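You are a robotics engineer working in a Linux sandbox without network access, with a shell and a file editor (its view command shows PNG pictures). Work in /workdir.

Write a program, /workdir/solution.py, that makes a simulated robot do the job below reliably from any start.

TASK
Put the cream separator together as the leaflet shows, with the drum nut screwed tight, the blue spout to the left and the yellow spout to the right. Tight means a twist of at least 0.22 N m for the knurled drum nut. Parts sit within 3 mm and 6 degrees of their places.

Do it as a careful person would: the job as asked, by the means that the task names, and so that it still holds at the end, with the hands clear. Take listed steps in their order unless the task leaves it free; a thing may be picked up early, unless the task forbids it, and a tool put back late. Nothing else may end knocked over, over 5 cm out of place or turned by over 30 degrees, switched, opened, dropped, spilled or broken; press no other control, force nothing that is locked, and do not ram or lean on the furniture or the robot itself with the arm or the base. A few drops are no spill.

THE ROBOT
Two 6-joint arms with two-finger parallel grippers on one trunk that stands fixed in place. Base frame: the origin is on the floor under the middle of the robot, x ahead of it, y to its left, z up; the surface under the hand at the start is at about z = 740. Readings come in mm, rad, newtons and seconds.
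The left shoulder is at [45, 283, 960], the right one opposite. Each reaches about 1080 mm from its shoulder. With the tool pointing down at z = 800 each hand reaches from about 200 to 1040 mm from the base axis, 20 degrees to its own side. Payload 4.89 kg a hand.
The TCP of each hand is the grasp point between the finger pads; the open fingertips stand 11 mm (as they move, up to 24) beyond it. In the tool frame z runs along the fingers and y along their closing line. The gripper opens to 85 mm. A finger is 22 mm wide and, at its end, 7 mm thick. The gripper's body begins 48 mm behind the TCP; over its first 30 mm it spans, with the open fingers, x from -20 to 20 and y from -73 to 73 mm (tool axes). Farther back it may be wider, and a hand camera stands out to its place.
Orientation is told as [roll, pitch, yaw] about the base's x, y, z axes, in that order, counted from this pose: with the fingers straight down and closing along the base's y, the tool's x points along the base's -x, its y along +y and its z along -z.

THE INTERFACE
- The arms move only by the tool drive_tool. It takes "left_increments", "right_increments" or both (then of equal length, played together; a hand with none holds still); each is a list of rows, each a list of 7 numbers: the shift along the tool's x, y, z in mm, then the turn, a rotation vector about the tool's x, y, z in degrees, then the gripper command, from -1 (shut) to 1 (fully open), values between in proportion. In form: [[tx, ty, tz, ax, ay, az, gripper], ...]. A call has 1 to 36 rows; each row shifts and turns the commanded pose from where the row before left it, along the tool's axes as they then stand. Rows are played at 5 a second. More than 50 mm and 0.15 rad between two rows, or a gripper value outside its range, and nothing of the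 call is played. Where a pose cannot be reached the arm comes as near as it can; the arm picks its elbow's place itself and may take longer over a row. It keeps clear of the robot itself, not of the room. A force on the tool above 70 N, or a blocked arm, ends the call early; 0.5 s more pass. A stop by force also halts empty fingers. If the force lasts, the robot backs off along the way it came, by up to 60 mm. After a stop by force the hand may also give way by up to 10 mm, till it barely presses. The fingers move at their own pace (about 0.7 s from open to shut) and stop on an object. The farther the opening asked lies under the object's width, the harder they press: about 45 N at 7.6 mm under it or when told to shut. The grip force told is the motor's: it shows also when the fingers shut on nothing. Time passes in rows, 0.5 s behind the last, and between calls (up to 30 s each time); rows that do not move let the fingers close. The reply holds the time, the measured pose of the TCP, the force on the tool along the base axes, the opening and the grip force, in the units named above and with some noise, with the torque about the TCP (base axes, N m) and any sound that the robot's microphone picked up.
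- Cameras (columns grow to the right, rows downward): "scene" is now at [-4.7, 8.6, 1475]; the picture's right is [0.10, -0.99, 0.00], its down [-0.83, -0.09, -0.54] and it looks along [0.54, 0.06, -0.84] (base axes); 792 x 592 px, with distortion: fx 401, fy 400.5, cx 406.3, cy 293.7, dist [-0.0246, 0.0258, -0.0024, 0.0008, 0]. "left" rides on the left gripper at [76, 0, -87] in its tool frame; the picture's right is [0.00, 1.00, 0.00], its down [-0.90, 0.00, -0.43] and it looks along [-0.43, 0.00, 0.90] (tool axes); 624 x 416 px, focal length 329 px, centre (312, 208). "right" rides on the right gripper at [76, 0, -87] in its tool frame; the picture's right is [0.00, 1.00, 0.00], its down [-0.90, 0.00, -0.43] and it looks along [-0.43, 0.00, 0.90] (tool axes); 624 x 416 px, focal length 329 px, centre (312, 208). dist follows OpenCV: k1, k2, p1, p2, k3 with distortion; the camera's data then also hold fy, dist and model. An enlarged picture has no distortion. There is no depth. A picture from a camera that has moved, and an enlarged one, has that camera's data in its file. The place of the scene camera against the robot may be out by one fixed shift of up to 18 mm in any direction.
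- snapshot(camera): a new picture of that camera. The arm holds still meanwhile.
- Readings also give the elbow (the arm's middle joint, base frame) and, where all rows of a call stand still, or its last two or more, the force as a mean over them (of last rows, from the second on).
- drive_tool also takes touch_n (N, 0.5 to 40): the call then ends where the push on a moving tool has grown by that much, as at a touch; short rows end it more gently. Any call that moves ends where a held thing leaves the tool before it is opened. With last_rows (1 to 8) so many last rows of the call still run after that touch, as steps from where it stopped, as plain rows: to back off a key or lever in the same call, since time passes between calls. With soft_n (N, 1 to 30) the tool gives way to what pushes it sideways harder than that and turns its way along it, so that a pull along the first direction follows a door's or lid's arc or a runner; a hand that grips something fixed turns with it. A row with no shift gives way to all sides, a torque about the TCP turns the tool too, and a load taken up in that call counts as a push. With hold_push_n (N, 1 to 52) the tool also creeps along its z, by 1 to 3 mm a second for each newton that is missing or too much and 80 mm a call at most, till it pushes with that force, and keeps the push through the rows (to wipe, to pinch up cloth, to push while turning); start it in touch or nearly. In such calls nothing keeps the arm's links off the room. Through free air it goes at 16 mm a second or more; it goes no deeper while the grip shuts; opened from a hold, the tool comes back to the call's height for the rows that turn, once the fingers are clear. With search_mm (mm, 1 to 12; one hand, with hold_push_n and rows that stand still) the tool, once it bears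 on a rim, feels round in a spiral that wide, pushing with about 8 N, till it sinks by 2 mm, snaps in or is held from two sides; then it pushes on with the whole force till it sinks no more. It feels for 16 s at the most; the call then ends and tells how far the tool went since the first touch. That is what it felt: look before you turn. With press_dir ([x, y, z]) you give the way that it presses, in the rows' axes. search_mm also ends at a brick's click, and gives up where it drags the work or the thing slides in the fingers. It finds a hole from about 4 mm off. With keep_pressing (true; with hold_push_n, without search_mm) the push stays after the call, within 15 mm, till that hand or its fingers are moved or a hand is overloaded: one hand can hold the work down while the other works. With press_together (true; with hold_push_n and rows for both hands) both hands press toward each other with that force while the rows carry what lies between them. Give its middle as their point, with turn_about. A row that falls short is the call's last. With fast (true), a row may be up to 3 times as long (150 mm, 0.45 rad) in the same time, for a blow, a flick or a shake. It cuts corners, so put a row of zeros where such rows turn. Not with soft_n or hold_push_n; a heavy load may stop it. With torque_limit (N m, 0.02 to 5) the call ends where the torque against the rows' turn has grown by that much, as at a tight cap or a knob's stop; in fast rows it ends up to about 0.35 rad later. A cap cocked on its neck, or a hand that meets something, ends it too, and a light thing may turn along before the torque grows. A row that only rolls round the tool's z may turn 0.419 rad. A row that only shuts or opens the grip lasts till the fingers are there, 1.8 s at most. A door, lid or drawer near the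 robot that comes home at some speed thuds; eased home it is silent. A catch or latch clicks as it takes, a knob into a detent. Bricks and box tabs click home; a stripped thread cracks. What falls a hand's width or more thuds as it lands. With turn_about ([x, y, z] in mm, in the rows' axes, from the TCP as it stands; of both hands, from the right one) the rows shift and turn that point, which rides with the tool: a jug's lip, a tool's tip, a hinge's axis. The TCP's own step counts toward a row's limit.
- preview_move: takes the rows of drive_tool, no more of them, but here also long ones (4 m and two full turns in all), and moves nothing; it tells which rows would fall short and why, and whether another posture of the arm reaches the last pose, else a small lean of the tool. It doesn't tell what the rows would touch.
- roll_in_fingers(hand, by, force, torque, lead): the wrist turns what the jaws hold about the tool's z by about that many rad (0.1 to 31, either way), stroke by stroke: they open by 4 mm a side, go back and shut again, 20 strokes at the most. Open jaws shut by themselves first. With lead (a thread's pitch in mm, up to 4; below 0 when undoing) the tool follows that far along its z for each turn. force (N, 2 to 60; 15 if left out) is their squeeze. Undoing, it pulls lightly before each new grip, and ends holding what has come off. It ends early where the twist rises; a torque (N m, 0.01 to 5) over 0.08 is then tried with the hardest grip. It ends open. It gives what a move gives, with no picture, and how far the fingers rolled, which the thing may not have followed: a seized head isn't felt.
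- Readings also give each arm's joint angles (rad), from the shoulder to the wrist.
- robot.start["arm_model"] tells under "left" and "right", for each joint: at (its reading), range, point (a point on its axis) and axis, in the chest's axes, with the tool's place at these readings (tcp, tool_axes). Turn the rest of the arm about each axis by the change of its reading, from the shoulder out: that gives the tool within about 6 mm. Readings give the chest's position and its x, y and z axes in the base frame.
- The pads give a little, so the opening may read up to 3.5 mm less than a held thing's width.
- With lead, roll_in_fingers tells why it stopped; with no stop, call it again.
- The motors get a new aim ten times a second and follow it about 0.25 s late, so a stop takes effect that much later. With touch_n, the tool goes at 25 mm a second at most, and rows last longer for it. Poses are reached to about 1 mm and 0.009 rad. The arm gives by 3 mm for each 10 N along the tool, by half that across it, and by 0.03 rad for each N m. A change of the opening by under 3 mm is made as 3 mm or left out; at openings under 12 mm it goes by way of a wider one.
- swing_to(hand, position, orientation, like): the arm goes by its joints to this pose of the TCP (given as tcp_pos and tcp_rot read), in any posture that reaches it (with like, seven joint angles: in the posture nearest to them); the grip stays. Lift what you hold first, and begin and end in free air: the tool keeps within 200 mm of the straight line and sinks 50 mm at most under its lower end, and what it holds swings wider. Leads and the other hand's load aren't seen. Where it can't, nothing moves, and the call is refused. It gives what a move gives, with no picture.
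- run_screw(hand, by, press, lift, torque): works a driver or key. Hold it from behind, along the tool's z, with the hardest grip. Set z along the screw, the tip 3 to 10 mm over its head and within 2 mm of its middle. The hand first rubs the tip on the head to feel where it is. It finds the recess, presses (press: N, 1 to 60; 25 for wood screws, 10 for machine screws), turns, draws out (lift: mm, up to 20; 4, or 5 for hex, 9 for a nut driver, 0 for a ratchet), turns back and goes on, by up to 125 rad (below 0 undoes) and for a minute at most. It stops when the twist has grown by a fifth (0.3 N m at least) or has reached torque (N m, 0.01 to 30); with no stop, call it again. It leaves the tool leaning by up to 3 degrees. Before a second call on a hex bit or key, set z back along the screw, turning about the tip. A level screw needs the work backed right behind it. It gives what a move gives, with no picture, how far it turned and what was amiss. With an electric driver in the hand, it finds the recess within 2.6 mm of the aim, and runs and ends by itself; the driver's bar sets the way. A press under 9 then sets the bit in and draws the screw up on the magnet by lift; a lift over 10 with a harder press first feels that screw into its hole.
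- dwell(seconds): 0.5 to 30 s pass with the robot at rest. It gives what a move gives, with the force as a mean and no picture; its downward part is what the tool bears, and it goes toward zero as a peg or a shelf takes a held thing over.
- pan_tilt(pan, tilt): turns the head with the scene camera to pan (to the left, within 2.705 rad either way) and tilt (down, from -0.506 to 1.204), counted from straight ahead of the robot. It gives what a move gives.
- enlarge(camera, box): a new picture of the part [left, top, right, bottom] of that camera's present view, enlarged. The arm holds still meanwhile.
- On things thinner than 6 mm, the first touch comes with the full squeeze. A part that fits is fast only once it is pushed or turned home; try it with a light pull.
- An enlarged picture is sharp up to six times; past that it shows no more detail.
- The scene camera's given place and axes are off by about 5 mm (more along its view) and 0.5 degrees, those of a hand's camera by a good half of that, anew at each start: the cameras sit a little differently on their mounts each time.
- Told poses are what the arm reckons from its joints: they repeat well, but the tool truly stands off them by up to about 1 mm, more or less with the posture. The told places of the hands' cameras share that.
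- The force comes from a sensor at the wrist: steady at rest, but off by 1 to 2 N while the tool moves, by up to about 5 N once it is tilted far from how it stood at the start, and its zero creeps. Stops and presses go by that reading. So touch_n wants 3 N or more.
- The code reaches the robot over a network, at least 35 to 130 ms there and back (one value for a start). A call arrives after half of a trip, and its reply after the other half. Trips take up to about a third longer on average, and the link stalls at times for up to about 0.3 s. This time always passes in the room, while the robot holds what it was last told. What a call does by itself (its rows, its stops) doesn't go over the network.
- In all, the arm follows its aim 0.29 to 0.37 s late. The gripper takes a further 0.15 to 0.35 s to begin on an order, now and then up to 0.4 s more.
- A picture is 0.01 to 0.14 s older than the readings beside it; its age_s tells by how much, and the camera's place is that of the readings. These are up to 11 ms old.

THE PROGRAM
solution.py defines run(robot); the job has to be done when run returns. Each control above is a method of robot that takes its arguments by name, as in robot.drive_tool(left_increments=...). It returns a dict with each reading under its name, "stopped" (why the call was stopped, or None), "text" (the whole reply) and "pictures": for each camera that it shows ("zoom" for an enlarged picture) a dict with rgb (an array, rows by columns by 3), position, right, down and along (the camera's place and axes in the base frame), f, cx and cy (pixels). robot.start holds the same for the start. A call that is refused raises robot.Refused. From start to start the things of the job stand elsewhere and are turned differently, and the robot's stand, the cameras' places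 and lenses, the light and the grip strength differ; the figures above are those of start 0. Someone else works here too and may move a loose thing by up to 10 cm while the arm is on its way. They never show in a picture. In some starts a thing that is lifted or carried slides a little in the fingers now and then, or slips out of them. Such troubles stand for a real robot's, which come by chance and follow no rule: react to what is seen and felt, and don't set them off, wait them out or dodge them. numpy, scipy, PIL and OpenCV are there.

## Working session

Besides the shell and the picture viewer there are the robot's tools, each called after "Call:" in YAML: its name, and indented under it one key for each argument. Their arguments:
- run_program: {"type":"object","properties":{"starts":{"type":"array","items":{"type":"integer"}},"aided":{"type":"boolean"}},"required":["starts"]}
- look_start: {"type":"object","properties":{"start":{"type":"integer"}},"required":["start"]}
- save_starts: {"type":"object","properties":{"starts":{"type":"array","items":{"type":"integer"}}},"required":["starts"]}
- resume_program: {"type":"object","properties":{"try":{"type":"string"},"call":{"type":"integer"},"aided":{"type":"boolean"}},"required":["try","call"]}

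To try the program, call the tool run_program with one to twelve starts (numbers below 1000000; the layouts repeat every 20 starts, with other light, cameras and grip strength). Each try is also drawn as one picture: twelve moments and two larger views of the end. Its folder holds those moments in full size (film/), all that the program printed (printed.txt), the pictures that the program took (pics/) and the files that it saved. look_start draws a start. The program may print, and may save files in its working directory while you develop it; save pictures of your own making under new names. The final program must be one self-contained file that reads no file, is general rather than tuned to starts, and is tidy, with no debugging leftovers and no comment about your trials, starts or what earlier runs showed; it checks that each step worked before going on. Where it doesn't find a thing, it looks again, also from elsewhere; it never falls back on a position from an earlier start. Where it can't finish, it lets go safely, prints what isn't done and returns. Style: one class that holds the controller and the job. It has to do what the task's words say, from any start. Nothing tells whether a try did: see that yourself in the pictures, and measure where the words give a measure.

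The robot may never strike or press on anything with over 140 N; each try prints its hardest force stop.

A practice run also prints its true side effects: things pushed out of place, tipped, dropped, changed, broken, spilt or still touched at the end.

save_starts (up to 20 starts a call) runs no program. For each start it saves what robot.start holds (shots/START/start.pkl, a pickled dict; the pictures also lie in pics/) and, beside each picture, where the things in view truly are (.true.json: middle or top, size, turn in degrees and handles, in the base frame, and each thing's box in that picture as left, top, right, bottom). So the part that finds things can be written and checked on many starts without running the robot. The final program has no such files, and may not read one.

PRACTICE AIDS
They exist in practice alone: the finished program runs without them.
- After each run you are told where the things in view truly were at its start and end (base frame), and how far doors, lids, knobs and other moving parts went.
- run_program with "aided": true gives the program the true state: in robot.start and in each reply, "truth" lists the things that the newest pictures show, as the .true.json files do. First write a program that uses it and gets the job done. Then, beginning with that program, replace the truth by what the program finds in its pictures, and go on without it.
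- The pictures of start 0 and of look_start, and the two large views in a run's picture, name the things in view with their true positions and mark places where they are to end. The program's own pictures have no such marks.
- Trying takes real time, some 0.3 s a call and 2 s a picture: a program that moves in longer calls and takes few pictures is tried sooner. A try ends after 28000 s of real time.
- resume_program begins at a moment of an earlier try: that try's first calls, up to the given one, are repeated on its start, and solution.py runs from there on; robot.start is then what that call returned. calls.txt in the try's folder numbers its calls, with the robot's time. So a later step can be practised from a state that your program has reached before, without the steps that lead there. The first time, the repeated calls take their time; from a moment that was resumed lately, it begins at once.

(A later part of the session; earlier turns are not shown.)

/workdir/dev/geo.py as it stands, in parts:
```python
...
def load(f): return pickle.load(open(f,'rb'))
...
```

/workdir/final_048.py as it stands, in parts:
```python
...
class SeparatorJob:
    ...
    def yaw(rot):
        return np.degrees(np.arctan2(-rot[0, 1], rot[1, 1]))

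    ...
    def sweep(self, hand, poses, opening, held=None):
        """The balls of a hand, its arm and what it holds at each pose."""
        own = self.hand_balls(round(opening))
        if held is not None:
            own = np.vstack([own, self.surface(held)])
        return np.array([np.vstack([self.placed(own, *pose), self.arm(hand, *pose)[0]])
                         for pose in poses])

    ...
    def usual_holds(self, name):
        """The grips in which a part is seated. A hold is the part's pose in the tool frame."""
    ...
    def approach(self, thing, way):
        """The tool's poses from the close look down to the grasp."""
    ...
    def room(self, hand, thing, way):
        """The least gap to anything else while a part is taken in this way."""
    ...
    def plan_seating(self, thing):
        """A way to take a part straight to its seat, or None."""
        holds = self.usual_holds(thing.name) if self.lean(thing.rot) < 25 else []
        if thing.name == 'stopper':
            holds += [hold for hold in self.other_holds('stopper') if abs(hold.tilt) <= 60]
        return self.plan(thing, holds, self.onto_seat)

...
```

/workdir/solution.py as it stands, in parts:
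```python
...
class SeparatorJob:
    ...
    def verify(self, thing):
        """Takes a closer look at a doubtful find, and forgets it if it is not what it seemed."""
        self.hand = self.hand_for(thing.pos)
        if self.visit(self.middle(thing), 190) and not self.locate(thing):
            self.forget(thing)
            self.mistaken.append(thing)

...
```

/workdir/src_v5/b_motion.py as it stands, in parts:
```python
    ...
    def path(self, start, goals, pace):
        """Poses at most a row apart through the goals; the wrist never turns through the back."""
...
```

View /tmp/ends_048.png

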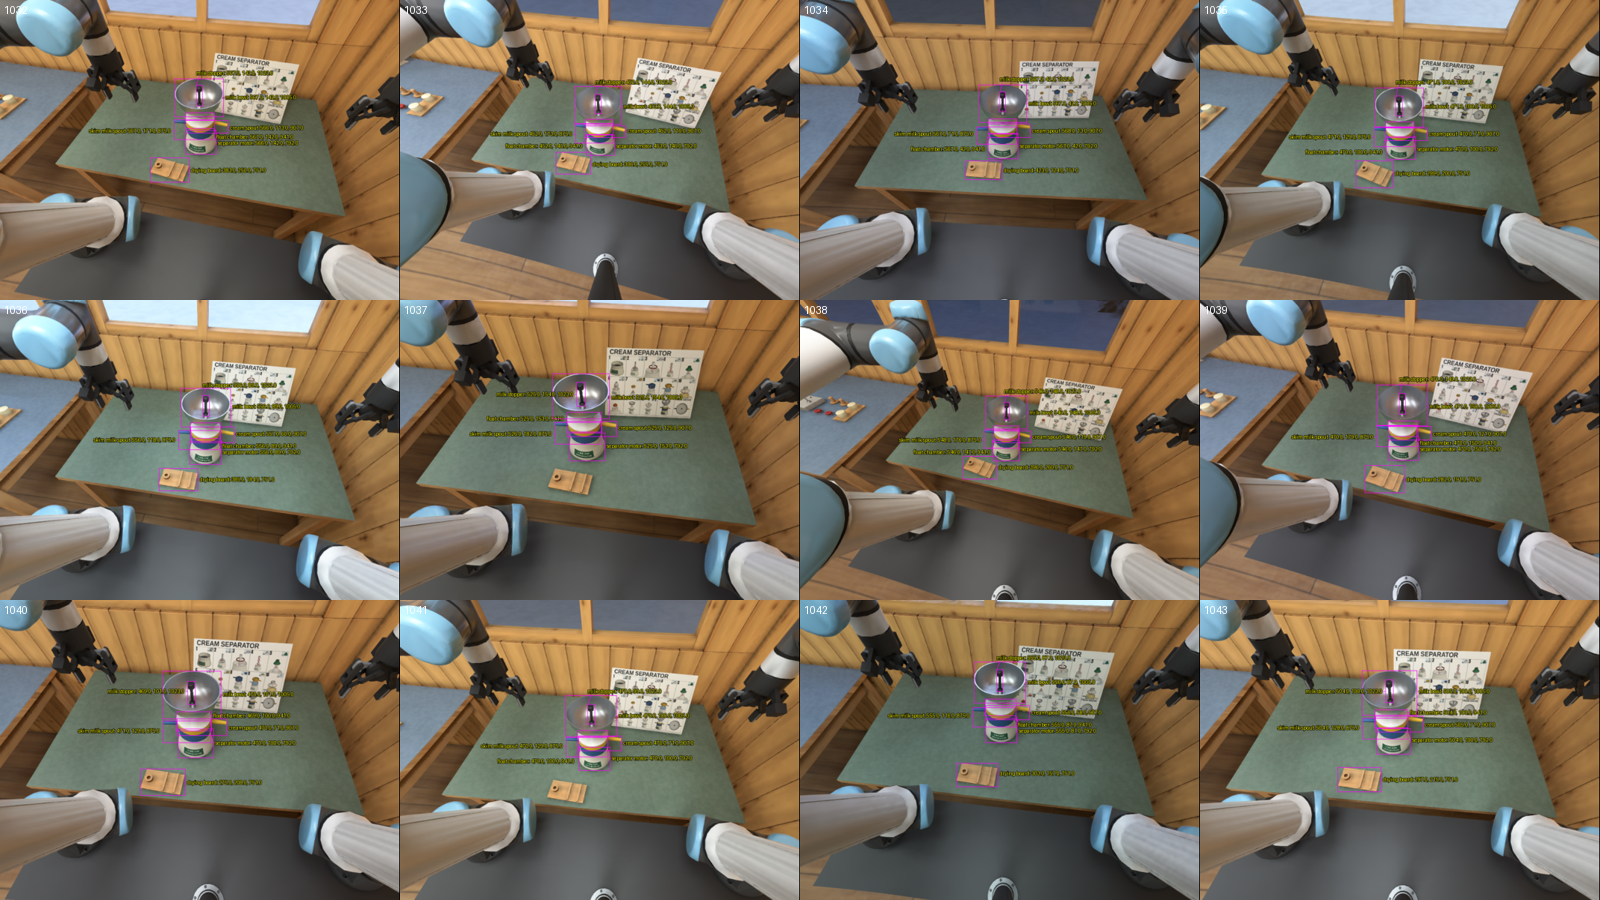

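View /tmp/checks_048.png

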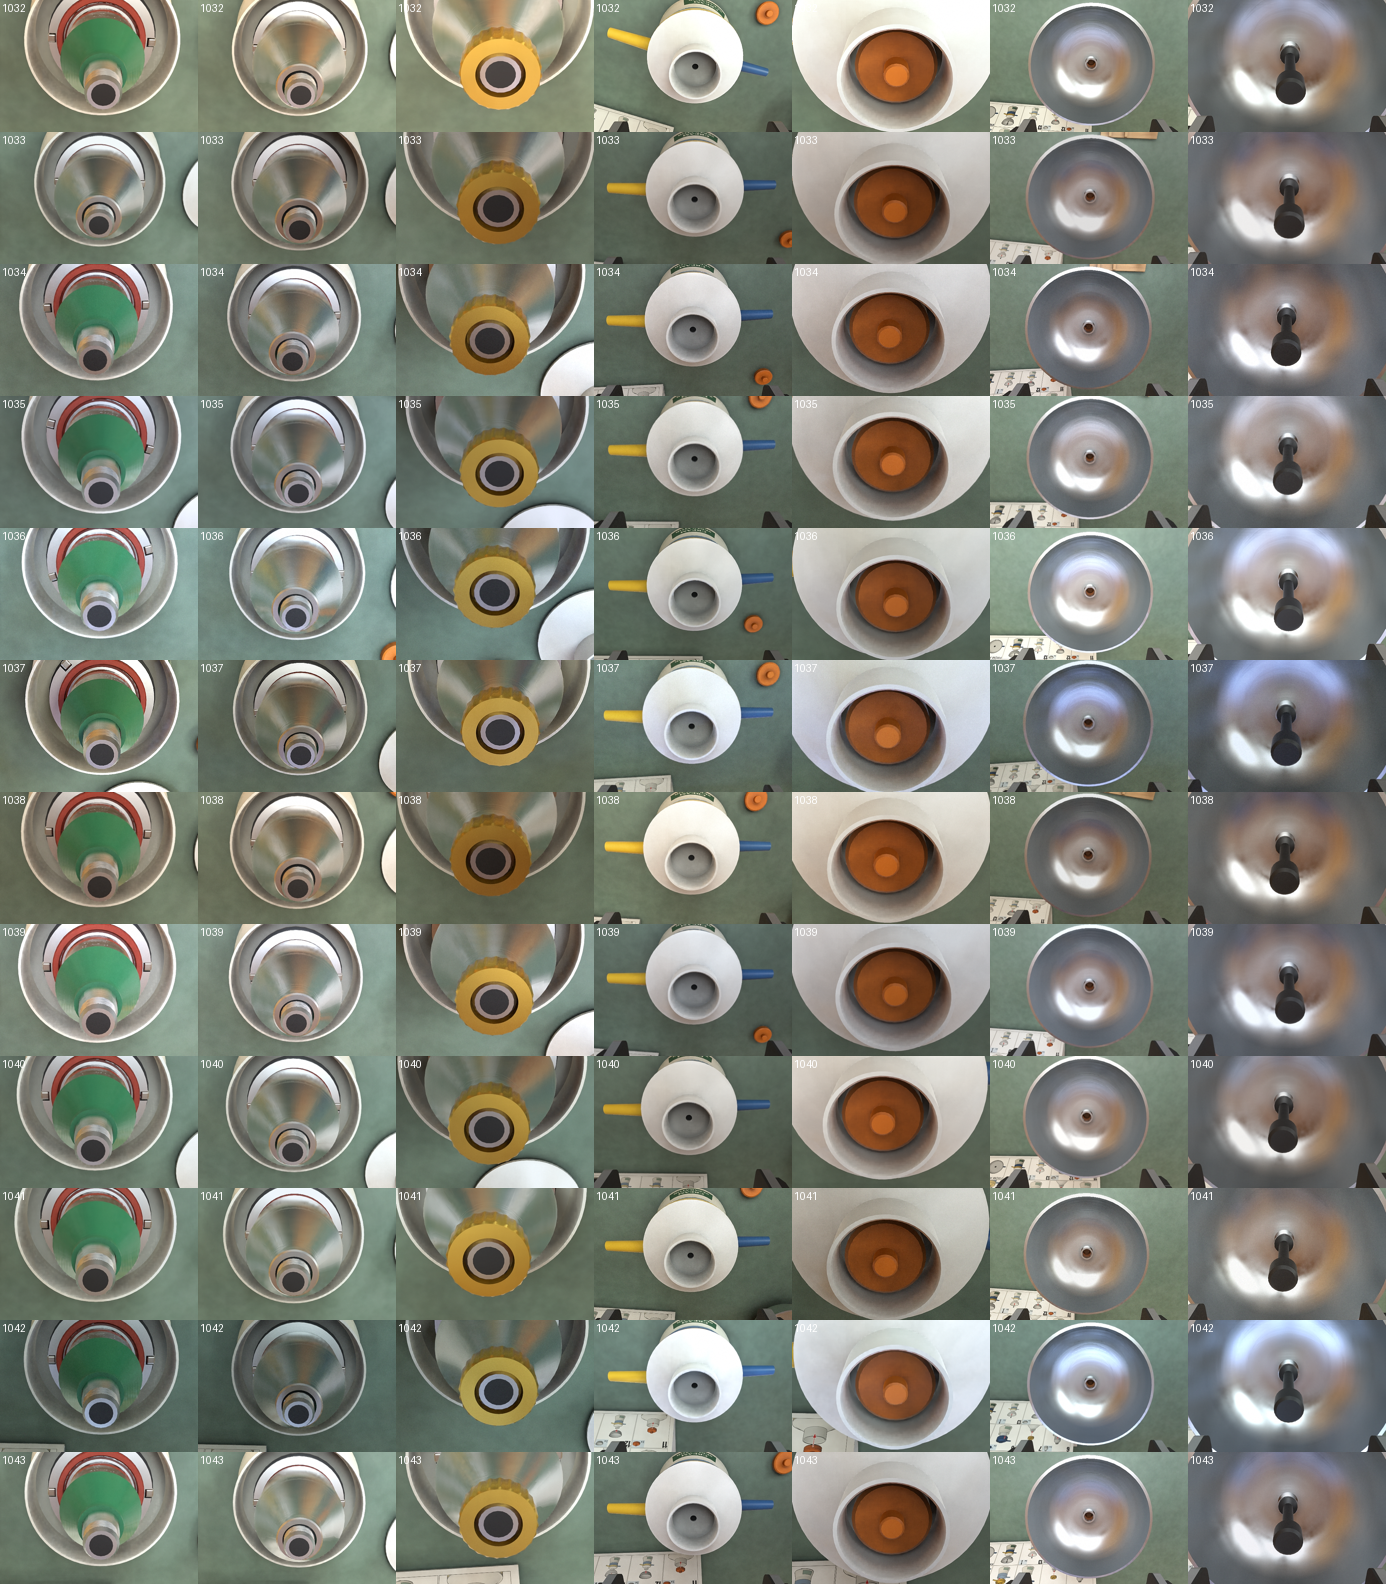

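Call:
run_program:
  starts: [1044,1045,1046,1047,1048,1049,1050,1051]

```text
start 1044: the program ran to its end; ended at 683 s after 331 calls; force stops 0; side effects: none; picture: runs/049_start1044/film.png
truly, at the start (base frame, mm): separator motor middle [565.0, 153.0, 792.0], turned -91.0 degrees; drum base middle [390.0, -16.0, 799.0], turned -93.0 degrees; rubber seal middle [388.0, 208.0, 759.0], turned -84.0 degrees; cone disc middle [704.0, 70.0, 753.0], turned 121.0 degrees; cone disc middle [532.0, -10.0, 753.0], turned 118.0 degrees; cone disc middle [562.0, -117.0, 753.0], turned -179.0 degrees; cone disc middle [744.0, 182.0, 753.0], turned 67.0 degrees; cone disc middle [643.0, -42.0, 753.0], turned 4.0 degrees; cone disc middle [675.0, -152.0, 753.0], turned -14.0 degrees; parting disc middle [658.0, -314.0, 755.0], turned -88.0 degrees; drum hood middle [556.0, -310.0, 786.0], turned -162.0 degrees; skim milk spout middle [407.0, 511.0, 777.0], turned 89.0 degrees; cream spout middle [393.0, -201.0, 763.0], turned -92.0 degrees; float chamber middle [603.0, 369.0, 771.0], turned -89.0 degrees; float middle [493.0, 286.0, 752.0], turned -106.0 degrees; milk bowl middle [642.0, 593.0, 781.0], turned -9.0 degrees
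truly, at the end (base frame, mm): separator motor middle [565.0, 153.0, 792.0], turned -91.0 degrees; drum base middle [565.0, 152.0, 873.0], turned -90.0 degrees; rubber seal middle [565.0, 153.0, 825.0], turned -57.0 degrees; cone disc middle [565.0, 152.0, 840.0], turned 121.0 degrees; cone disc middle [565.0, 152.0, 848.0], turned 119.0 degrees; cone disc middle [565.0, 152.0, 872.0], turned -176.0 degrees; cone disc middle [565.0, 152.0, 856.0], turned 68.0 degrees; cone disc middle [565.0, 152.0, 880.0], turned -13.0 degrees; skim milk spout middle [566.0, 181.0, 875.0], turned 90.0 degrees; cream spout middle [565.0, 124.0, 907.0], turned -90.0 degrees; float chamber middle [564.0, 153.0, 941.0], turned -89.0 degrees; float middle [564.0, 153.0, 953.0], turned -122.0 degrees; milk bowl middle [563.0, 153.0, 1005.0], turned -9.0 degrees; milk stopper middle [563.0, 154.0, 1023.0], turned -84.0 degrees; knurled drum nut middle [565.0, 152.0, 927.0], turned 34.0 degrees; drying board middle [384.0, 239.0, 751.0], turned -84.0 degrees
The separator is assembled.

start 1045: the program ran to its end; ended at 1784 s after 1106 calls; force stops 0; side effects: none; picture: runs/049_start1045/film.png
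truly, at the start (base frame, mm): separator motor middle [520.0, 150.0, 792.0], turned -90.0 degrees; drum base middle [368.0, -38.0, 799.0], turned -90.0 degrees; rubber seal middle [332.0, 220.0, 759.0], turned -95.0 degrees; cone disc middle [471.0, 5.0, 753.0], turned -85.0 degrees; cone disc middle [550.0, -17.0, 753.0], turned -95.0 degrees; cone disc middle [501.0, -164.0, 753.0], turned -87.0 degrees; cone disc middle [669.0, 109.0, 753.0], turned -98.0 degrees; cone disc middle [664.0, 8.0, 753.0], turned -98.0 degrees; cone disc middle [622.0, -120.0, 753.0], turned -25.0 degrees; parting disc middle [436.0, -373.0, 755.0], turned 139.0 degrees; drum hood middle [607.0, -349.0, 786.0], turned -91.0 degrees; skim milk spout middle [373.0, 514.0, 777.0], turned 82.0 degrees; cream spout middle [383.0, -204.0, 763.0], turned -92.0 degrees; float chamber middle [533.0, 371.0, 771.0], turned -89.0 degrees; float middle [691.0, 214.0, 752.0], turned -46.0 degrees; milk bowl middle [625.0, 568.0, 781.0], turned 91.0 degrees
truly, at the end (base frame, mm): separator motor middle [520.0, 150.0, 792.0], turned -90.0 degrees; drum base middle [519.0, 151.0, 873.0], turned -90.0 degrees; rubber seal middle [470.0, 634.0, 743.0], turned 94.0 degrees; cone disc middle [471.0, 5.0, 753.0], turned -85.0 degrees; cone disc middle [550.0, -17.0, 753.0], turned -95.0 degrees; cone disc middle [501.0, -164.0, 753.0], turned -87.0 degrees; cone disc middle [669.0, 109.0, 753.0], turned -98.0 degrees; cone disc middle [664.0, 8.0, 753.0], turned -98.0 degrees; cone disc middle [622.0, -120.0, 753.0], turned -25.0 degrees; parting disc middle [436.0, -373.0, 755.0], turned 139.0 degrees; drum hood middle [607.0, -349.0, 786.0], turned -91.0 degrees; skim milk spout middle [384.0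, 520.0, 777.0], turned 62.0 degrees; cream spout middle [383.0, -204.0, 763.0], turned -92.0 degrees; float chamber middle [533.0, 371.0, 771.0], turned -89.0 degrees; float middle [691.0, 214.0, 752.0], turned -46.0 degrees; milk bowl middle [625.0, 568.0, 781.0], turned 91.0 degrees
Trouble: stopped in row 7 (left hand): the held thing left the tool; the commanded pose is now the measured one.
Trouble: the seal does not go onto its seat.
Trouble: stopped in row 5 (left hand): the held thing left the tool; the commanded pose is now the measured one.
Trouble: the seal could not be gripped.
Trouble: the seal could not be gripped.
Trouble: the seal could not be gripped.
Trouble: the seal could not be gripped.
Trouble: the seal could not be gripped.
Trouble: the seal could not be gripped.
Stopped: the seal could not be gripped. Not fitted: seal, disc, disc, disc, disc, disc, disc, parting disc, hood, nut, blue spout, yellow spout, chamber, float, bowl, stopper.

start 1046: the program ran to its end; ended at 840 s after 430 calls; force stops 0; side effects: none; picture: runs/049_start1046/film.png
truly, at the start (base frame, mm): separator motor middle [470.0, 100.0, 792.0], turned -90.0 degrees; drum base middle [355.0, -53.0, 799.0], turned 0.0 degrees; rubber seal middle [278.0, 161.0, 759.0], turned -97.0 degrees; cone disc middle [628.0, 96.0, 753.0], turned 61.0 degrees; cone disc middle [423.0, -159.0, 753.0], turned -145.0 degrees; cone disc middle [538.0, -267.0, 753.0], turned 101.0 degrees; cone disc middle [619.0, -18.0, 753.0], turned 103.0 degrees; cone disc middle [615.0, -115.0, 753.0], turned 109.0 degrees; cone disc middle [494.0, -63.0, 753.0], turned 92.0 degrees; parting disc middle [547.0, -388.0, 755.0], turned 43.0 degrees; drum hood middle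 [389.0, -464.0, 786.0], turned -17.0 degrees; skim milk spout middle [301.0, 458.0, 777.0], turned 89.0 degrees; cream spout middle [298.0, -222.0, 763.0], turned -90.0 degrees; float chamber middle [545.0, 300.0, 771.0], turned -66.0 degrees; float middle [402.0, 278.0, 752.0], turned -111.0 degrees; milk bowl middle [532.0, 533.0, 781.0], turned -139.0 degrees
truly, at the end (base frame, mm): separator motor middle [470.0, 100.0, 792.0], turned -90.0 degrees; skim milk spout middle [471.0, 129.0, 875.0], turned 91.0 degrees; cream spout middle [471.0, 71.0, 907.0], turned -89.0 degrees; float chamber middle [471.0, 100.0, 941.0], turned -66.0 degrees; float middle [471.0, 100.0, 953.0], turned -154.0 degrees; milk bowl middle [471.0, 99.0, 1005.0], turned -144.0 degrees; milk stopper middle [471.0, 99.0, 1023.0], turned -98.0 degrees; drying board middle [282.0, 193.0, 751.0], turned -97.0 degrees
Trouble: the yellow spout is not on its seat.
Trouble: stopped in row 10 (left hand): the held thing left the tool; the commanded pose is now the measured one.
The separator is assembled.

start 1047: the program ran to its end; ended at 697 s after 345 calls; force stops 0; side effects: none; picture: runs/049_start1047/film.png
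truly, at the start (base frame, mm): separator motor middle [455.0, 77.0, 792.0], turned -100.0 degrees; drum base middle [284.0, -147.0, 799.0], turned -97.0 degrees; rubber seal middle [297.0, 71.0, 759.0], turned -94.0 degrees; cone disc middle [602.0, 21.0, 753.0], turned -152.0 degrees; cone disc middle [427.0, -184.0, 753.0], turned 150.0 degrees; cone disc middle [458.0, -318.0, 753.0], turned -86.0 degrees; cone disc middle [561.0, -91.0, 753.0], turned -87.0 degrees; cone disc middle [543.0, -189.0, 753.0], turned 73.0 degrees; cone disc middle [609.0, -304.0, 753.0], turned -172.0 degrees; parting disc middle [489.0, -483.0, 755.0], turned 43.0 degrees; drum hood middle [416.0, -79.0, 786.0], turned -98.0 degrees; skim milk spout middle [316.0, 403.0, 777.0], turned 92.0 degrees; cream spout middle [324.0, -343.0, 763.0], turned -89.0 degrees; float chamber middle [678.0, 206.0, 771.0], turned -67.0 degrees; float middle [517.0, 242.0, 752.0], turned 20.0 degrees; milk bowl middle [580.0, 540.0, 781.0], turned -34.0 degrees
truly, at the end (base frame, mm): separator motor middle [454.0, 76.0, 792.0], turned -90.0 degrees; rubber seal middle [454.0, 76.0, 825.0], turned -63.0 degrees; drum hood middle [453.0, 75.0, 874.0], turned -97.0 degrees; skim milk spout middle [454.0, 104.0, 875.0], turned 91.0 degrees; cream spout middle [454.0, 47.0, 907.0], turned -90.0 degrees; float chamber middle [453.0, 76.0, 941.0], turned -67.0 degrees; float middle [454.0, 75.0, 953.0], turned 20.0 degrees; milk bowl middle [454.0, 76.0, 1005.0], turned -35.0 degrees; milk stopper middle [453.0, 76.0, 1023.0], turned -94.0 degrees; leaflet middle [772.0, -257.0, 873.0], turned -92.0 degrees
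The separator is assembled.

start 1048: the program ran to its end; ended at 814 s after 388 calls; force stops 0; side effects: none; picture: runs/049_start1048/film.png
truly, at the start (base frame, mm): separator motor middle [509.0, -9.0, 792.0], turned 88.0 degrees; drum base middle [341.0, -187.0, 799.0], turned 88.0 degrees; rubber seal middle [341.0, 99.0, 759.0], turned -87.0 degrees; cone disc middle [499.0, -161.0, 753.0], turned -68.0 degrees; cone disc middle [694.0, -69.0, 753.0], turned -121.0 degrees; cone disc middle [618.0, -540.0, 753.0], turned 111.0 degrees; cone disc middle [607.0, -136.0, 753.0], turned -86.0 degrees; cone disc middle [511.0, -430.0, 753.0], turned 173.0 degrees; cone disc middle [619.0, -347.0, 753.0], turned -113.0 degrees; parting disc middle [625.0, -225.0, 755.0], turned -66.0 degrees; drum hood middle [471.0, -282.0, 786.0], turned -151.0 degrees; skim milk spout middle [426.0, 377.0, 777.0], turned -67.0 degrees; cream spout middle [377.0, -457.0, 763.0], turned -104.0 degrees; float chamber middle [522.0, 162.0, 771.0], turned -97.0 degrees; float middle [643.0, 214.0, 752.0], turned 0.0 degrees; milk bowl middle [687.0, 368.0, 781.0], turned 90.0 degrees
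truly, at the end (base frame, mm): separator motor middle [512.0, -8.0, 792.0], turned -90.0 degrees; cone disc middle [512.0, -8.0, 840.0], turned -71.0 degrees; cone disc middle [512.0, -8.0, 856.0], turned -120.0 degrees; cone disc middle [512.0, -9.0, 848.0], turned -70.0 degrees; skim milk spout middle [512.0, 22.0, 875.0], turned 89.0 degrees; cream spout middle [512.0, -37.0, 907.0], turned -91.0 degrees; float chamber middle [512.0, -7.0, 941.0], turned -97.0 degrees; milk bowl middle [512.0, -7.0, 1005.0], turned 90.0 degrees; milk stopper middle [512.0, -7.0, 1023.0], turned -87.0 degrees; drying board middle [339.0, 130.0, 751.0], turned -87.0 degrees
The separator is assembled.

start 1049: the program ran to its end; ended at 700 s after 331 calls; force stops 0; side effects: none; picture: runs/049_start1049/film.png
truly, at the start (base frame, mm): separator motor middle [459.0, 159.0, 792.0], turned -92.0 degrees; drum base middle [293.0, -54.0, 799.0], turned -87.0 degrees; rubber seal middle [296.0, 220.0, 759.0], turned -86.0 degrees; cone disc middle [438.0, 17.0, 753.0], turned -112.0 degrees; cone disc middle [464.0, -94.0, 753.0], turned -99.0 degrees; cone disc middle [471.0, -196.0, 753.0], turned -86.0 degrees; cone disc middle [545.0, 0.0, 753.0], turned -77.0 degrees; cone disc middle [619.0, -97.0, 753.0], turned -91.0 degrees; cone disc middle [577.0, -248.0, 753.0], turned -100.0 degrees; parting disc middle [611.0, -369.0, 755.0], turned 87.0 degrees; drum hood middle [460.0, -372.0, 786.0], turned 139.0 degrees; skim milk spout middle [354.0, 482.0, 777.0], turned 115.0 degrees; cream spout middle [311.0, -236.0, 763.0], turned -91.0 degrees; float chamber middle [549.0, 338.0, 771.0], turned 101.0 degrees; float middle [608.0, 137.0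, 752.0], turned -22.0 degrees; milk bowl middle [604.0, 539.0, 781.0], turned 87.0 degrees
truly, at the end (base frame, mm): separator motor middle [459.0, 159.0, 792.0], turned -92.0 degrees; drum base middle [459.0, 158.0, 873.0], turned -91.0 degrees; rubber seal middle [459.0, 159.0, 825.0], turned -55.0 degrees; cone disc middle [459.0, 159.0, 840.0], turned -123.0 degrees; cone disc middle [458.0, 158.0, 856.0], turned -103.0 degrees; cone disc middle [458.0, 158.0, 872.0], turned -86.0 degrees; cone disc middle [459.0, 159.0, 848.0], turned -69.0 degrees; cone disc middle [458.0, 158.0, 864.0], turned -92.0 degrees; skim milk spout middle [458.0, 188.0, 875.0], turned 90.0 degrees; cream spout middle [458.0, 130.0, 907.0], turned -91.0 degrees; float chamber middle [458.0, 159.0, 941.0], turned 101.0 degrees; float middle [458.0, 158.0, 953.0], turned -36.0 degrees; milk bowl middle [458.0, 158.0, 1005.0], turned 87.0 degrees; milk stopper middle [458.0, 158.0, 1024.0], turned -86.0 degrees; knurled drum nut middle [459.0, 158.0, 927.0], turned 176.0 degrees; drying board middle [294.0, 252.0, 751.0], turned -86.0 degrees
The separator is assembled.

start 1050: the program ran to its end; ended at 793 s after 389 calls; force stops 0; side effects: none; picture: runs/049_start1050/film.png
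truly, at the start (base frame, mm): separator motor middle [565.0, 43.0, 792.0], turned -175.0 degrees; drum base middle [454.0, -136.0, 799.0], turned -172.0 degrees; rubber seal middle [386.0, 139.0, 759.0], turned -83.0 degrees; cone disc middle [576.0, -102.0, 753.0], turned -97.0 degrees; cone disc middle [586.0, -199.0, 753.0], turned 167.0 degrees; cone disc middle [572.0, -290.0, 753.0], turned -62.0 degrees; cone disc middle [707.0, 42.0, 753.0], turned 133.0 degrees; cone disc middle [724.0, -56.0, 753.0], turned 161.0 degrees; cone disc middle [718.0, -170.0, 753.0], turned -174.0 degrees; parting disc middle [599.0, -493.0, 755.0], turned -82.0 degrees; drum hood middle [678.0, -392.0, 786.0], turned -8.0 degrees; skim milk spout middle [458.0, 426.0, 777.0], turned 86.0 degrees; cream spout middle [403.0, -317.0, 763.0], turned -96.0 degrees; float chamber middle [727.0, 233.0, 771.0], turned -127.0 degrees; float middle [543.0, 203.0, 752.0], turned -87.0 degrees; milk bowl middle [691.0, 479.0, 781.0], turned 131.0 degrees
truly, at the end (base frame, mm): separator motor middle [567.0, 43.0, 792.0], turned -91.0 degrees; drum base middle [567.0, 42.0, 873.0], turned -90.0 degrees; rubber seal middle [568.0, 42.0, 825.0], turned -82.0 degrees; skim milk spout middle [568.0, 71.0, 875.0], turned 90.0 degrees; cream spout middle [568.0, 13.0, 907.0], turned -91.0 degrees; float chamber middle [568.0, 43.0, 941.0], turned -126.0 degrees; float middle [568.0, 43.0, 953.0], turned -87.0 degrees; milk bowl middle [568.0, 42.0, 1005.0], turned 134.0 degrees; milk stopper middle [568.0, 43.0, 1023.0], turned -83.0 degrees; knurled drum nut middle [567.0, 42.0, 927.0], turned -85.0 degrees; drying board middle [382.0, 171.0, 751.0], turned -83.0 degrees
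Trouble: stopped in row 6 (right hand): the held thing left the tool; the commanded pose is now the measured one.
The separator is assembled.

start 1051: the program ran to its end; ended at 705 s after 355 calls; force stops 1, the hardest at 70 N; side effects: none; picture: runs/049_start1051/film.png
truly, at the start (base frame, mm): separator motor middle [452.0, 115.0, 792.0], turned 175.0 degrees; drum base middle [336.0, -54.0, 799.0], turned -93.0 degrees; rubber seal middle [293.0, 132.0, 759.0], turned -88.0 degrees; cone disc middle [486.0, -23.0, 753.0], turned -82.0 degrees; cone disc middle [458.0, -102.0, 753.0], turned 96.0 degrees; cone disc middle [455.0, -180.0, 753.0], turned -90.0 degrees; cone disc middle [608.0, 79.0, 753.0], turned -141.0 degrees; cone disc middle [588.0, -54.0, 753.0], turned -153.0 degrees; cone disc middle [624.0, -166.0, 753.0], turned -85.0 degrees; parting disc middle [548.0, -308.0, 755.0], turned 36.0 degrees; drum hood middle [445.0, -267.0, 786.0], turned -86.0 degrees; skim milk spout middle [409.0, 531.0, 777.0], turned 105.0 degrees; cream spout middle [306.0, -220.0, 763.0], turned -96.0 degrees; float chamber middle [489.0, 291.0, 771.0], turned -92.0 degrees; float middle [366.0, 315.0, 752.0], turned -91.0 degrees; milk bowl middle [630.0, 526.0, 781.0], turned -160.0 degrees
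truly, at the end (base frame, mm): separator motor middle [452.0, 113.0, 792.0], turned -91.0 degrees; drum base middle [452.0, 112.0, 873.0], turned -90.0 degrees; rubber seal middle [452.0, 113.0, 825.0], turned -56.0 degrees; cone disc middle [451.0, 112.0, 848.0], turned -138.0 degrees; skim milk spout middle [453.0, 141.0, 875.0], turned 90.0 degrees; cream spout middle [451.0, 82.0, 907.0], turned -91.0 degrees; float chamber middle [452.0, 112.0, 941.0], turned -92.0 degrees; milk bowl middle [451.0, 113.0, 1005.0], turned -160.0 degrees; milk stopper middle [451.0, 113.0, 1023.0], turned -88.0 degrees; drying board middle [292.0, 164.0, 751.0], turned -88.0 degrees
The separator is assembled.
```

```bash
cd /workdir; md5sum solution.py final_048.py
awk '{printf "%s:%s ", $1, substr($4,1,4)} NR%25==0{print "  t="$2}' runs/049_start1045/calls.txt | head -16; echo; awk '{printf "%s:%s(%s) ", $1, substr($4,1,4),$2}' runs/049_start1051/calls.txt | cut -c600-1700
```

```text
c908d11ff1b1e4804731954035eb25d8  solution.py
c908d11ff1b1e4804731954035eb25d8  final_048.py
1:driv 2:driv 3:snap 4:snap 5:driv 6:snap 7:snap 8:driv 9:snap 10:snap 11:driv 12:snap 13:snap 14:driv 15:prev 16:driv 17:enla 18:prev 19:driv 20:enla 21:prev 22:driv 23:enla 24:prev 25:driv   t=31.2
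26:enla 27:prev 28:driv 29:enla 30:driv 31:prev 32:driv 33:enla 34:prev 35:driv 36:enla 37:prev 38:driv 39:enla 40:prev 41:driv 42:enla 43:prev 44:driv 45:enla 46:driv 47:prev 48:driv 49:enla 50:prev   t=82.0
51:driv 52:enla 53:driv 54:driv 55:enla 56:driv 57:driv 58:driv 59:enla 60:driv 61:driv 62:driv 63:driv 64:driv 65:enla 66:prev 67:driv 68:enla 69:driv 70:driv 71:enla 72:driv 73:driv 74:driv 75:driv   t=124.2
76:driv 77:driv 78:driv 79:snap 80:snap 81:driv 82:snap 83:snap 84:driv 85:snap 86:snap 87:driv 88:snap 89:snap 90:driv 91:prev 92:driv 93:enla 94:driv 95:enla 96:prev 97:driv 98:enla 99:driv 100:driv   t=167.8
101:enla 102:driv 103:driv 104:driv 105:enla 106:driv 107:driv 108:driv 109:enla 110:driv 111:driv 112:driv 113:enla 114:driv 115:driv 116:driv 117:driv 118:driv 119:driv 120:driv 121:driv 122:driv 123:snap 124:snap 125:driv   t=219.9
126:snap 127:snap 128:driv 129:snap 130:snap 131:driv 132:snap 133:snap 134:driv 135:prev 136:driv 137:enla 138:driv 139:enla 140:prev 141:driv 142:enla 143:prev 144:driv 145:enla 146:driv 147:driv 148:enla 149:driv 150:driv   t=267.5
151:driv 152:driv 153:driv 154:driv 155:driv 156:prev 157:driv 158:enla 159:driv 160:driv 161:enla 162:driv 163:driv 164:driv 165:driv 166:driv 167:driv 168:driv 169:prev 170:driv 171:enla 172:driv 173:driv 174:enla 175:driv   t=306.3
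176:driv 177:driv 178:driv 179:driv 180:driv 181:driv 182:prev 183:driv 184:enla 185:driv 186:driv 187:enla 188:driv 189:driv 190:driv 191:driv 192:driv 193:driv 194:driv 195:prev 196:driv 197:enla 198:driv 199:driv 200:enla   t=346.3
201:driv 202:driv 203:driv 204:driv 205:driv 206:driv 207:driv 208:prev 209:driv 210:enla 211:driv 212:driv 213:enla 214:driv 215:driv 216:driv 217:driv 218:driv 219:driv 220:driv 221:snap 222:snap 223:driv 224:snap 225:snap   t=382.0
226:driv 227:snap 228:snap 229:driv 230:snap 231:snap 232:driv 233:prev 234:driv 235:enla 236:driv 237:enla 238:prev 239:driv 240:enla 241:prev 242:prev 243:prev 244:prev 245:driv 246:enla 247:driv 248:driv 249:enla 250:driv   t=427.7
251:driv 252:driv 253:driv 254:driv 255:driv 256:driv 257:prev 258:prev 259:prev 260:prev 261:driv 262:enla 263:driv 264:driv 265:enla 266:driv 267:driv 268:driv 269:driv 270:driv 271:driv 272:driv 273:prev 274:prev 275:driv   t=463.1
276:enla 277:driv 278:driv 279:enla 280:driv 281:driv 282:driv 283:driv 284:driv 285:driv 286:driv 287:prev 288:prev 289:driv 290:enla 291:driv 292:driv 293:enla 294:driv 295:driv 296:driv 297:driv 298:driv 299:driv 300:driv   t=502.9
301:prev 302:prev 303:driv 304:enla 305:driv 306:driv 307:enla 308:driv 309:driv 310:driv 311:driv 312:driv 313:driv 314:driv 315:prev 316:prev 317:driv 318:enla 319:driv 320:driv 321:enla 322:driv 323:driv 324:driv 325:driv   t=538.6
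326:driv 327:driv 328:driv 329:prev 330:prev 331:driv 332:enla 333:driv 334:driv 335:enla 336:driv 337:driv 338:driv 339:driv 340:driv 341:driv 342:driv 343:prev 344:prev 345:driv 346:enla 347:driv 348:driv 349:enla 350:driv   t=572.7
351:driv 352:driv 353:driv 354:driv 355:driv 356:driv 357:prev 358:prev 359:driv 360:enla 361:driv 362:driv 363:enla 364:driv 365:driv 366:driv 367:driv 368:driv 369:driv 370:driv 371:driv 372:driv 373:snap 374:snap 375:driv   t=610.7
376:snap 377:snap 378:driv 379:snap 380:snap 381:driv 382:snap 383:snap 384:driv 385:prev 386:driv 387:enla 388:driv 389:enla 390:prev 391:driv 392:enla 393:prev 394:driv 395:enla 396:driv 397:driv 398:enla 399:driv 400:driv   t=656.6

:enla(56.3) 46:driv(77.2) 47:prev(77.3) 48:driv(80.4) 49:enla(80.4) 50:driv(83.6) 51:driv(86.9) 52:snap(86.9) 53:driv(91.8) 54:driv(93.3) 55:prev(93.4) 56:driv(98.2) 57:enla(98.3) 58:prev(98.4) 59:driv(100.9) 60:enla(101.0) 61:driv(105.0) 62:driv(108.3) 63:snap(108.3) 64:driv(112.0) 65:driv(113.5) 66:prev(113.5) 67:driv(116.2) 68:enla(116.3) 69:prev(116.4) 70:driv(118.9) 71:enla(118.9) 72:driv(122.3) 73:prev(122.4) 74:driv(126.5) 75:enla(126.5) 76:driv(128.3) 77:driv(131.4) 78:enla(131.4) 79:driv(133.0) 80:driv(134.7) 81:driv(137.8) 82:enla(137.8) 83:driv(139.0) 84:driv(142.3) 85:driv(143.6) 86:driv(145.5) 87:driv(146.9) 88:enla(147.0) 89:driv(150.8) 90:prev(150.9) 91:driv(156.8) 92:enla(156.8) 93:driv(158.9) 94:driv(160.5) 95:enla(160.6) 96:driv(161.9) 97:driv(163.6) 98:driv(166.9) 99:enla(166.9) 100:driv(168.1) 101:driv(174.6) 102:driv(175.8) 103:driv(178.5) 104:driv(181.0) 105:enla(181.1) 106:prev(182.5) 107:driv(185.8) 108:enla(185.8) 109:driv(187.6) 110:driv(189.2) 111:enla(189.3) 112:driv(191.2) 113:driv(192.9) 114:driv(196.0) 115:enla(196.0) 116:driv(197.2) 117:driv(203.0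) 118:
```

View /workdir/runs/049_start1045/film.png

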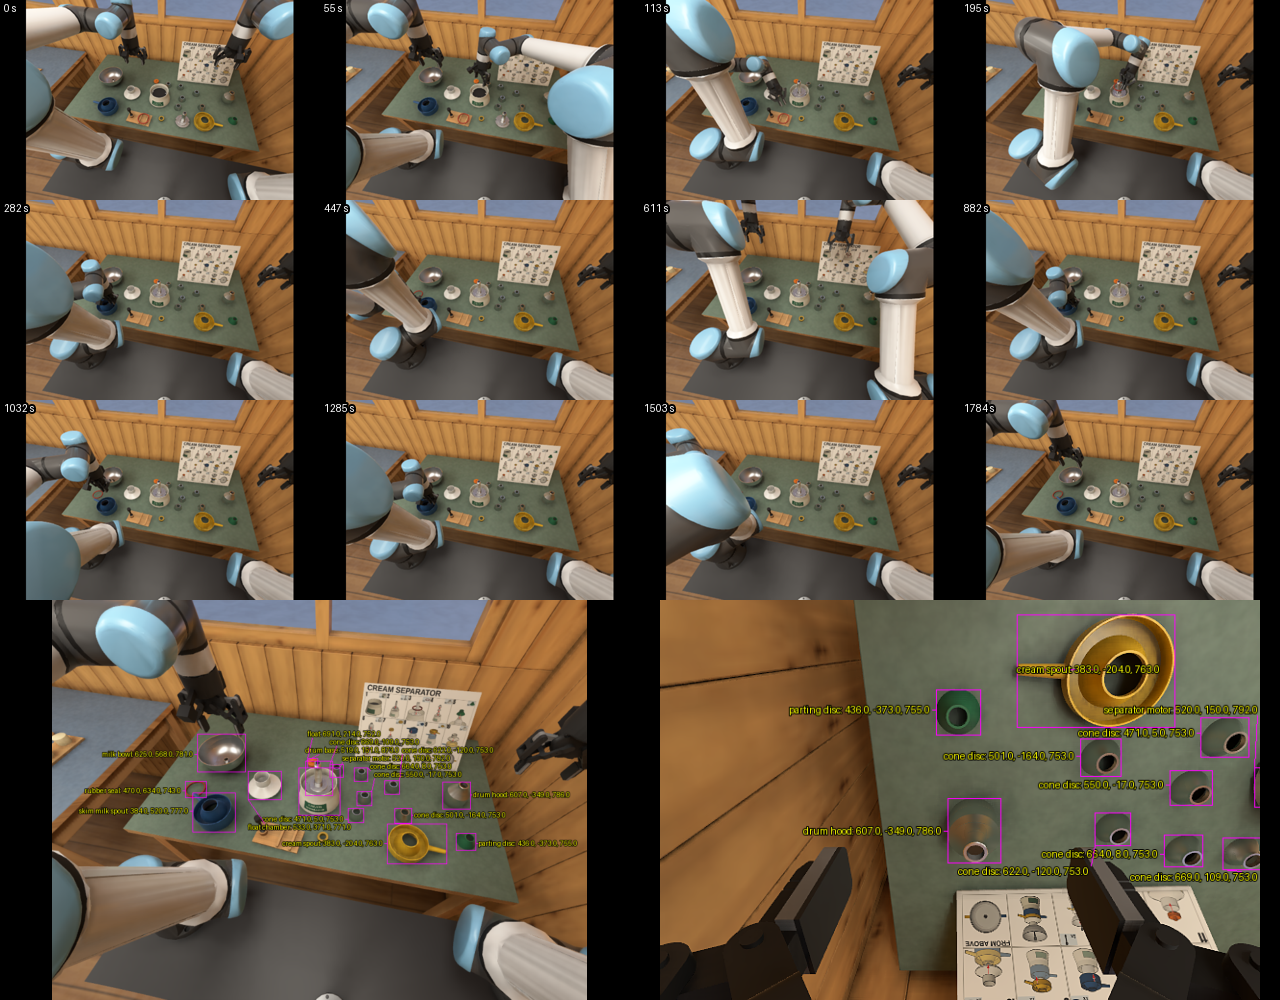

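```bash
cd /workdir; cat dev/t46.py; cat dev/ed.py; ls runs/*_start{5,25,45}/state_c00[4-7]* 2>/dev/null | head -20
```

```text
"""planner on seals lying askew on the drying board"""
import sys,pickle,glob,time,importlib.util,numpy as np
from types import SimpleNamespace as R
sp=importlib.util.spec_from_file_location('s',sys.argv[1]); S=importlib.util.module_from_spec(sp); sp.loader.exec_module(S)
np.set_printoptions(suppress=True,precision=1)
def rec(v):
    if isinstance(v,dict) and '__rec' in v: return R(**{k:rec(x) for k,x in v['__rec'].items()})
    return [rec(x) for x in v] if isinstance(v,list) else v
class J(S.SeparatorJob):
    def __init__(s): s.missed=[]
    def use(s,h): s.hand=h
    def reachable(s,h,g): return True
for d in sys.argv[2:]:
    j=J(); vars(j).update({k:rec(v) for k,v in pickle.load(open(sorted(glob.glob(d+'/state_c*'))[1],'rb')).items()})
    seal=next(t for t in j.loose if t.name=='seal'); stop=next(t for t in j.loose if t.name=='stopper')
    u=(stop.pos-seal.pos)*[1,1,0]; u/=np.linalg.norm(u); v=np.cross(S.UP,u); home=seal.pos*[1,1,0]
    for tag,mid,high,lean in (('end',home-31.7*u-14.8*v+752*S.UP,u,14),('side+',home+38*v+751*S.UP,-v,13),('side-',home-38*v+751*S.UP,v,13),('plate',home+15*u+757*S.UP,-u,6),('beside',home-80*u+743*S.UP,u,0)):
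        seal.rot=S.Rotation.from_rotvec(np.radians(lean)*np.cross(high,S.UP)).as_matrix(); seal.pos=mid-3*seal.rot[:,2]
        keep=list(j.loose); j.loose=[t for t in keep if t is seal or j.gaps(j.surface(seal)[None],[t],False)[0]>0]
        t=time.time(); w=j.plan_seating(seal); kind='seat'
        if w is None: w=j.plan_shift(seal); kind='shift'
        if w is None:
            j.loose=[t for t in j.loose if t.name not in('stopper','nut')]; w=j.plan_seating(seal); kind='seat after clearing'
        j.loose=keep
        if w is None: print(d[-7:],tag,np.round(mid),'NONE',f'{time.time()-t:.0f}s'); continue
        wall=w.hold.side*w.rot[:,1]; g=j.approach(seal,w)[-1]
        print(d[-7:],tag,np.round(mid),kind,j.hand,f'yaw{j.yaw(w.rot):.0f} highness{wall@high:.2f} tips z{j.over_table(j.sweep(j.hand,[g],w.hold.width)).min():.1f} out{np.linalg.norm(w.out):.0f} {time.time()-t:.0f}s')
def sub(p,old,new,cnt=1):
    s=open(p).read(); assert old in s,(p,old); open(p,'w').write(s.replace(old,new) if cnt==0 else s.replace(old,new,cnt))
def between(p,a,b,new):
    s=open(p).read(); i=s.index(a); k=s.index(b,i) if b else len(s); open(p,'w').write(s[:i]+new+s[k:])
A,B,C,D,E,F,G=('/workdir/src/'+f for f in('a_head.py','b_motion.py','c_vision.py','d_scene.py','e_look.py','f_plan.py','g_job.py'))
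T='/workdir/dev/trace.py'
runs/019_start5/state_c0047.pkl
runs/019_start5/state_c0064.pkl
runs/029_start25/state_c0045.pkl
runs/029_start25/state_c0061.pkl
runs/029_start25/state_c0078.pkl
runs/039_start45/state_c0049.pkl
runs/039_start45/state_c0065.pkl
runs/042_start45/state_c0049.pkl
runs/042_start45/state_c0065.pkl
```

```bash
cd /workdir; cat > dev/shots.py <<'E'
"""shots.py DIR out call call ...: the pictures of these calls side by side"""
import sys,glob,os
from PIL import Image,ImageDraw
d,out=sys.argv[1:3]; want=list(map(int,sys.argv[3:]))
calls=[l.split() for l in open(d+'/calls.txt') if l[0].isdigit()]
shots=[int(c[0]) for c in calls if c[3] in('snapshot','enlarge')]
files=sorted((f for f in glob.glob(d+'/pics/*.png') if not os.path.basename(f).startswith('000')),key=lambda f:int(os.path.basename(f).split('_')[0]))
m=dict(zip(shots,files)); w,h=330,220; n=4
sheet=Image.new('RGB',(w*n,h*((len(want)+n-1)//n)))
for i,c in enumerate(want):
    im=Image.open(m[c]).convert('RGB').resize((w,h)); ImageDraw.Draw(im).text((3,3),str(c),fill='yellow'); sheet.paste(im,(i%n*w,i//n*h))
sheet.save(out)
E
python3 dev/shots.py runs/049_start1045 /tmp/s.png 68 71 98 101 105 109 113 145 148 158 161 171 174 184 246 249
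```

```text
(no output)
```

View /tmp/s.png

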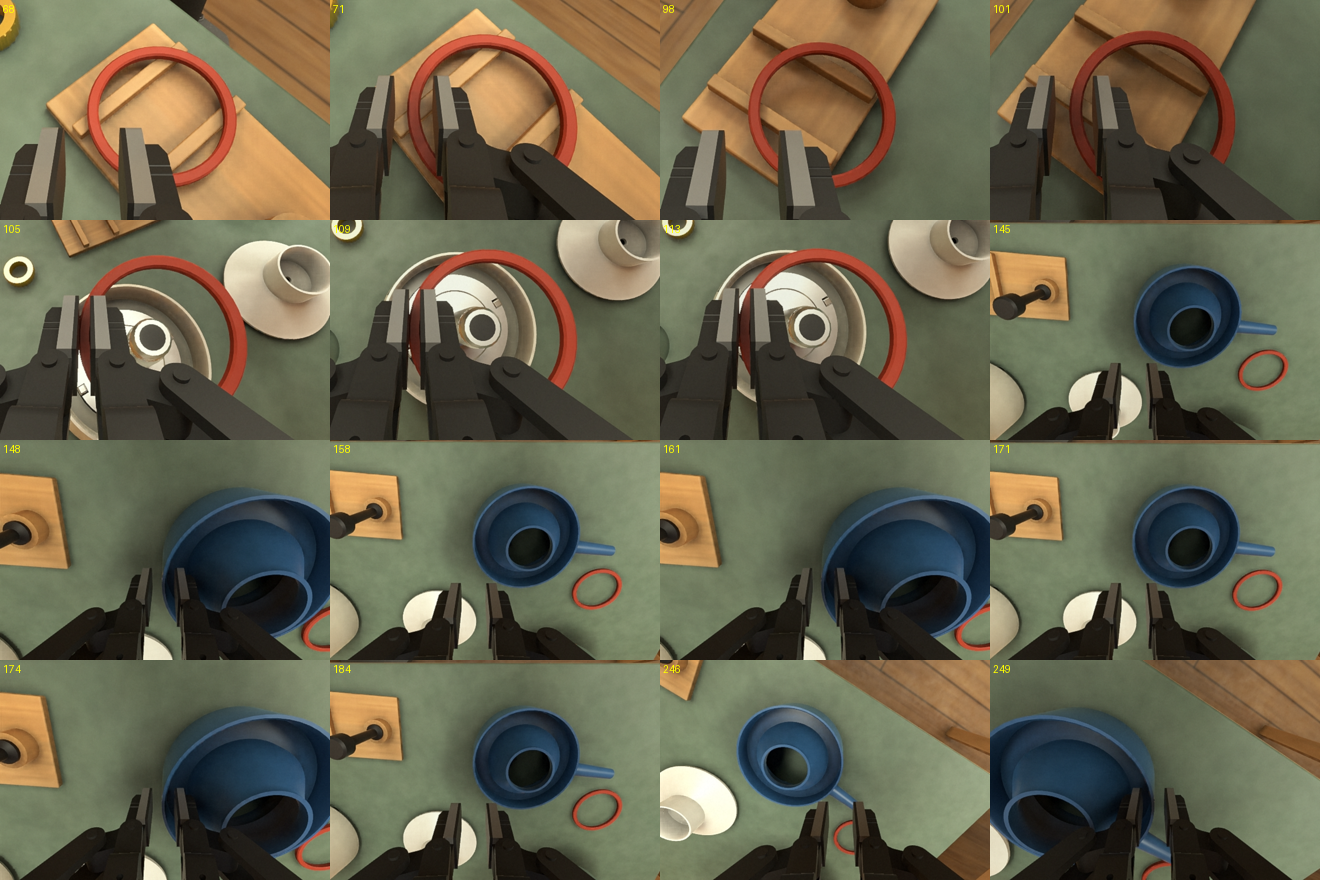

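```bash
cd /workdir; cat > dev/t47.py <<'E'
"""why no seating plan for a seal flat on the table"""
import sys,pickle,glob,time,importlib.util,numpy as np
from types import SimpleNamespace as R
sp=importlib.util.spec_from_file_location('s',sys.argv[1]); S=importlib.util.module_from_spec(sp); sp.loader.exec_module(S)
np.set_printoptions(suppress=True,precision=1)
def rec(v):
    if isinstance(v,dict) and '__rec' in v: return R(**{k:rec(x) for k,x in v['__rec'].items()})
    return [rec(x) for x in v] if isinstance(v,list) else v
class J(S.SeparatorJob):
    def __init__(s): s.missed=[]
    def use(s,h): s.hand=h
    def reachable(s,h,g): return True
j=J(); vars(j).update({k:rec(v) for k,v in pickle.load(open('runs/042_start45/state_c0065.pkl','rb')).items()})
seal=next(t for t in j.loose if t.name=='seal'); print(j.edges_of_table,j.board)
for xy in ((470,634),(480,500),(470,480),(460,600),(400,330)):
  for z in (740,739.6):
    seal.pos=np.r_[xy,z]; seal.rot=np.eye(3)
    ways=j.ways(seal,j.usual_holds('seal'))
    rooms=np.array([j.room('left',seal,w) for w in ways]); best=np.argsort(-rooms)[:3]
    print(xy,z,len(ways),'rooms',np.sort(rooms)[::-1][:5],[(round(j.yaw(ways[i].rot)),ways[i].hold.side) for i in best],'plan',j.plan_seating(seal) is not None)
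hold=j.usual_holds('seal')[0]; seal.pos=np.r_[470,634,740.]
w=j.ways(seal,[hold])[0]; balls=j.sweep('left',j.approach(seal,w)[-1:],hold.width)[0]
low=balls[:,2]-balls[:,3]-740; print('lowest',np.sort(low)[:4],'big',np.sort(low[balls[:,3]>12])[:4])
E
python3 dev/t47.py final_048.py
```

```text
(np.float64(260.0), np.float64(970.0), np.float64(-495.0), np.float64(790.0)) [array([331.1, 219.6]), array([338.6, 306.6])]
(470, 634) 740 114 rooms [ 0.3  0.3 -0.1 -0.1 -0.1] [(135, 1), (135, 1), (-75, -1)] plan False
(470, 634) 739.6 114 rooms [-1 -1 -1 -1 -1] [(0, 1), (0, -1), (15, 1)] plan False
(480, 500) 740 114 rooms [-0.3 -0.3 -0.3 -1.  -1. ] [(135, -1), (135, -1), (135, -1)] plan False
(480, 500) 739.6 114 rooms [-1 -1 -1 -1 -1] [(0, 1), (0, -1), (15, 1)] plan False
(470, 480) 740 114 rooms [ -5.8  -5.8  -5.8 -10.5 -10.5] [(120, -1), (120, -1), (120, -1)] plan False
(470, 480) 739.6 114 rooms [-1 -1 -1 -1 -1] [(0, 1), (0, -1), (15, 1)] plan False
(460, 600) 740 114 rooms [16.3  0.8  0.5  0.5 -0.4] [(135, -1), (30, 1), (15, 1)] plan True
(460, 600) 739.6 114 rooms [-1 -1 -1 -1 -1] [(0, 1), (0, -1), (15, 1)] plan False
(400, 330) 740 114 rooms [ 4.7  2.2 -2.5 -2.5 -2.5] [(-105, 1), (-120, 1), (-45, 1)] plan True
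(400, 330) 739.6 114 rooms [-1 -1 -1 -1 -1] [(0, 1), (0, -1), (15, 1)] plan False
lowest [0.6 0.6 0.6 0.6] big [29.5 38.2 38.2 38.2]
```

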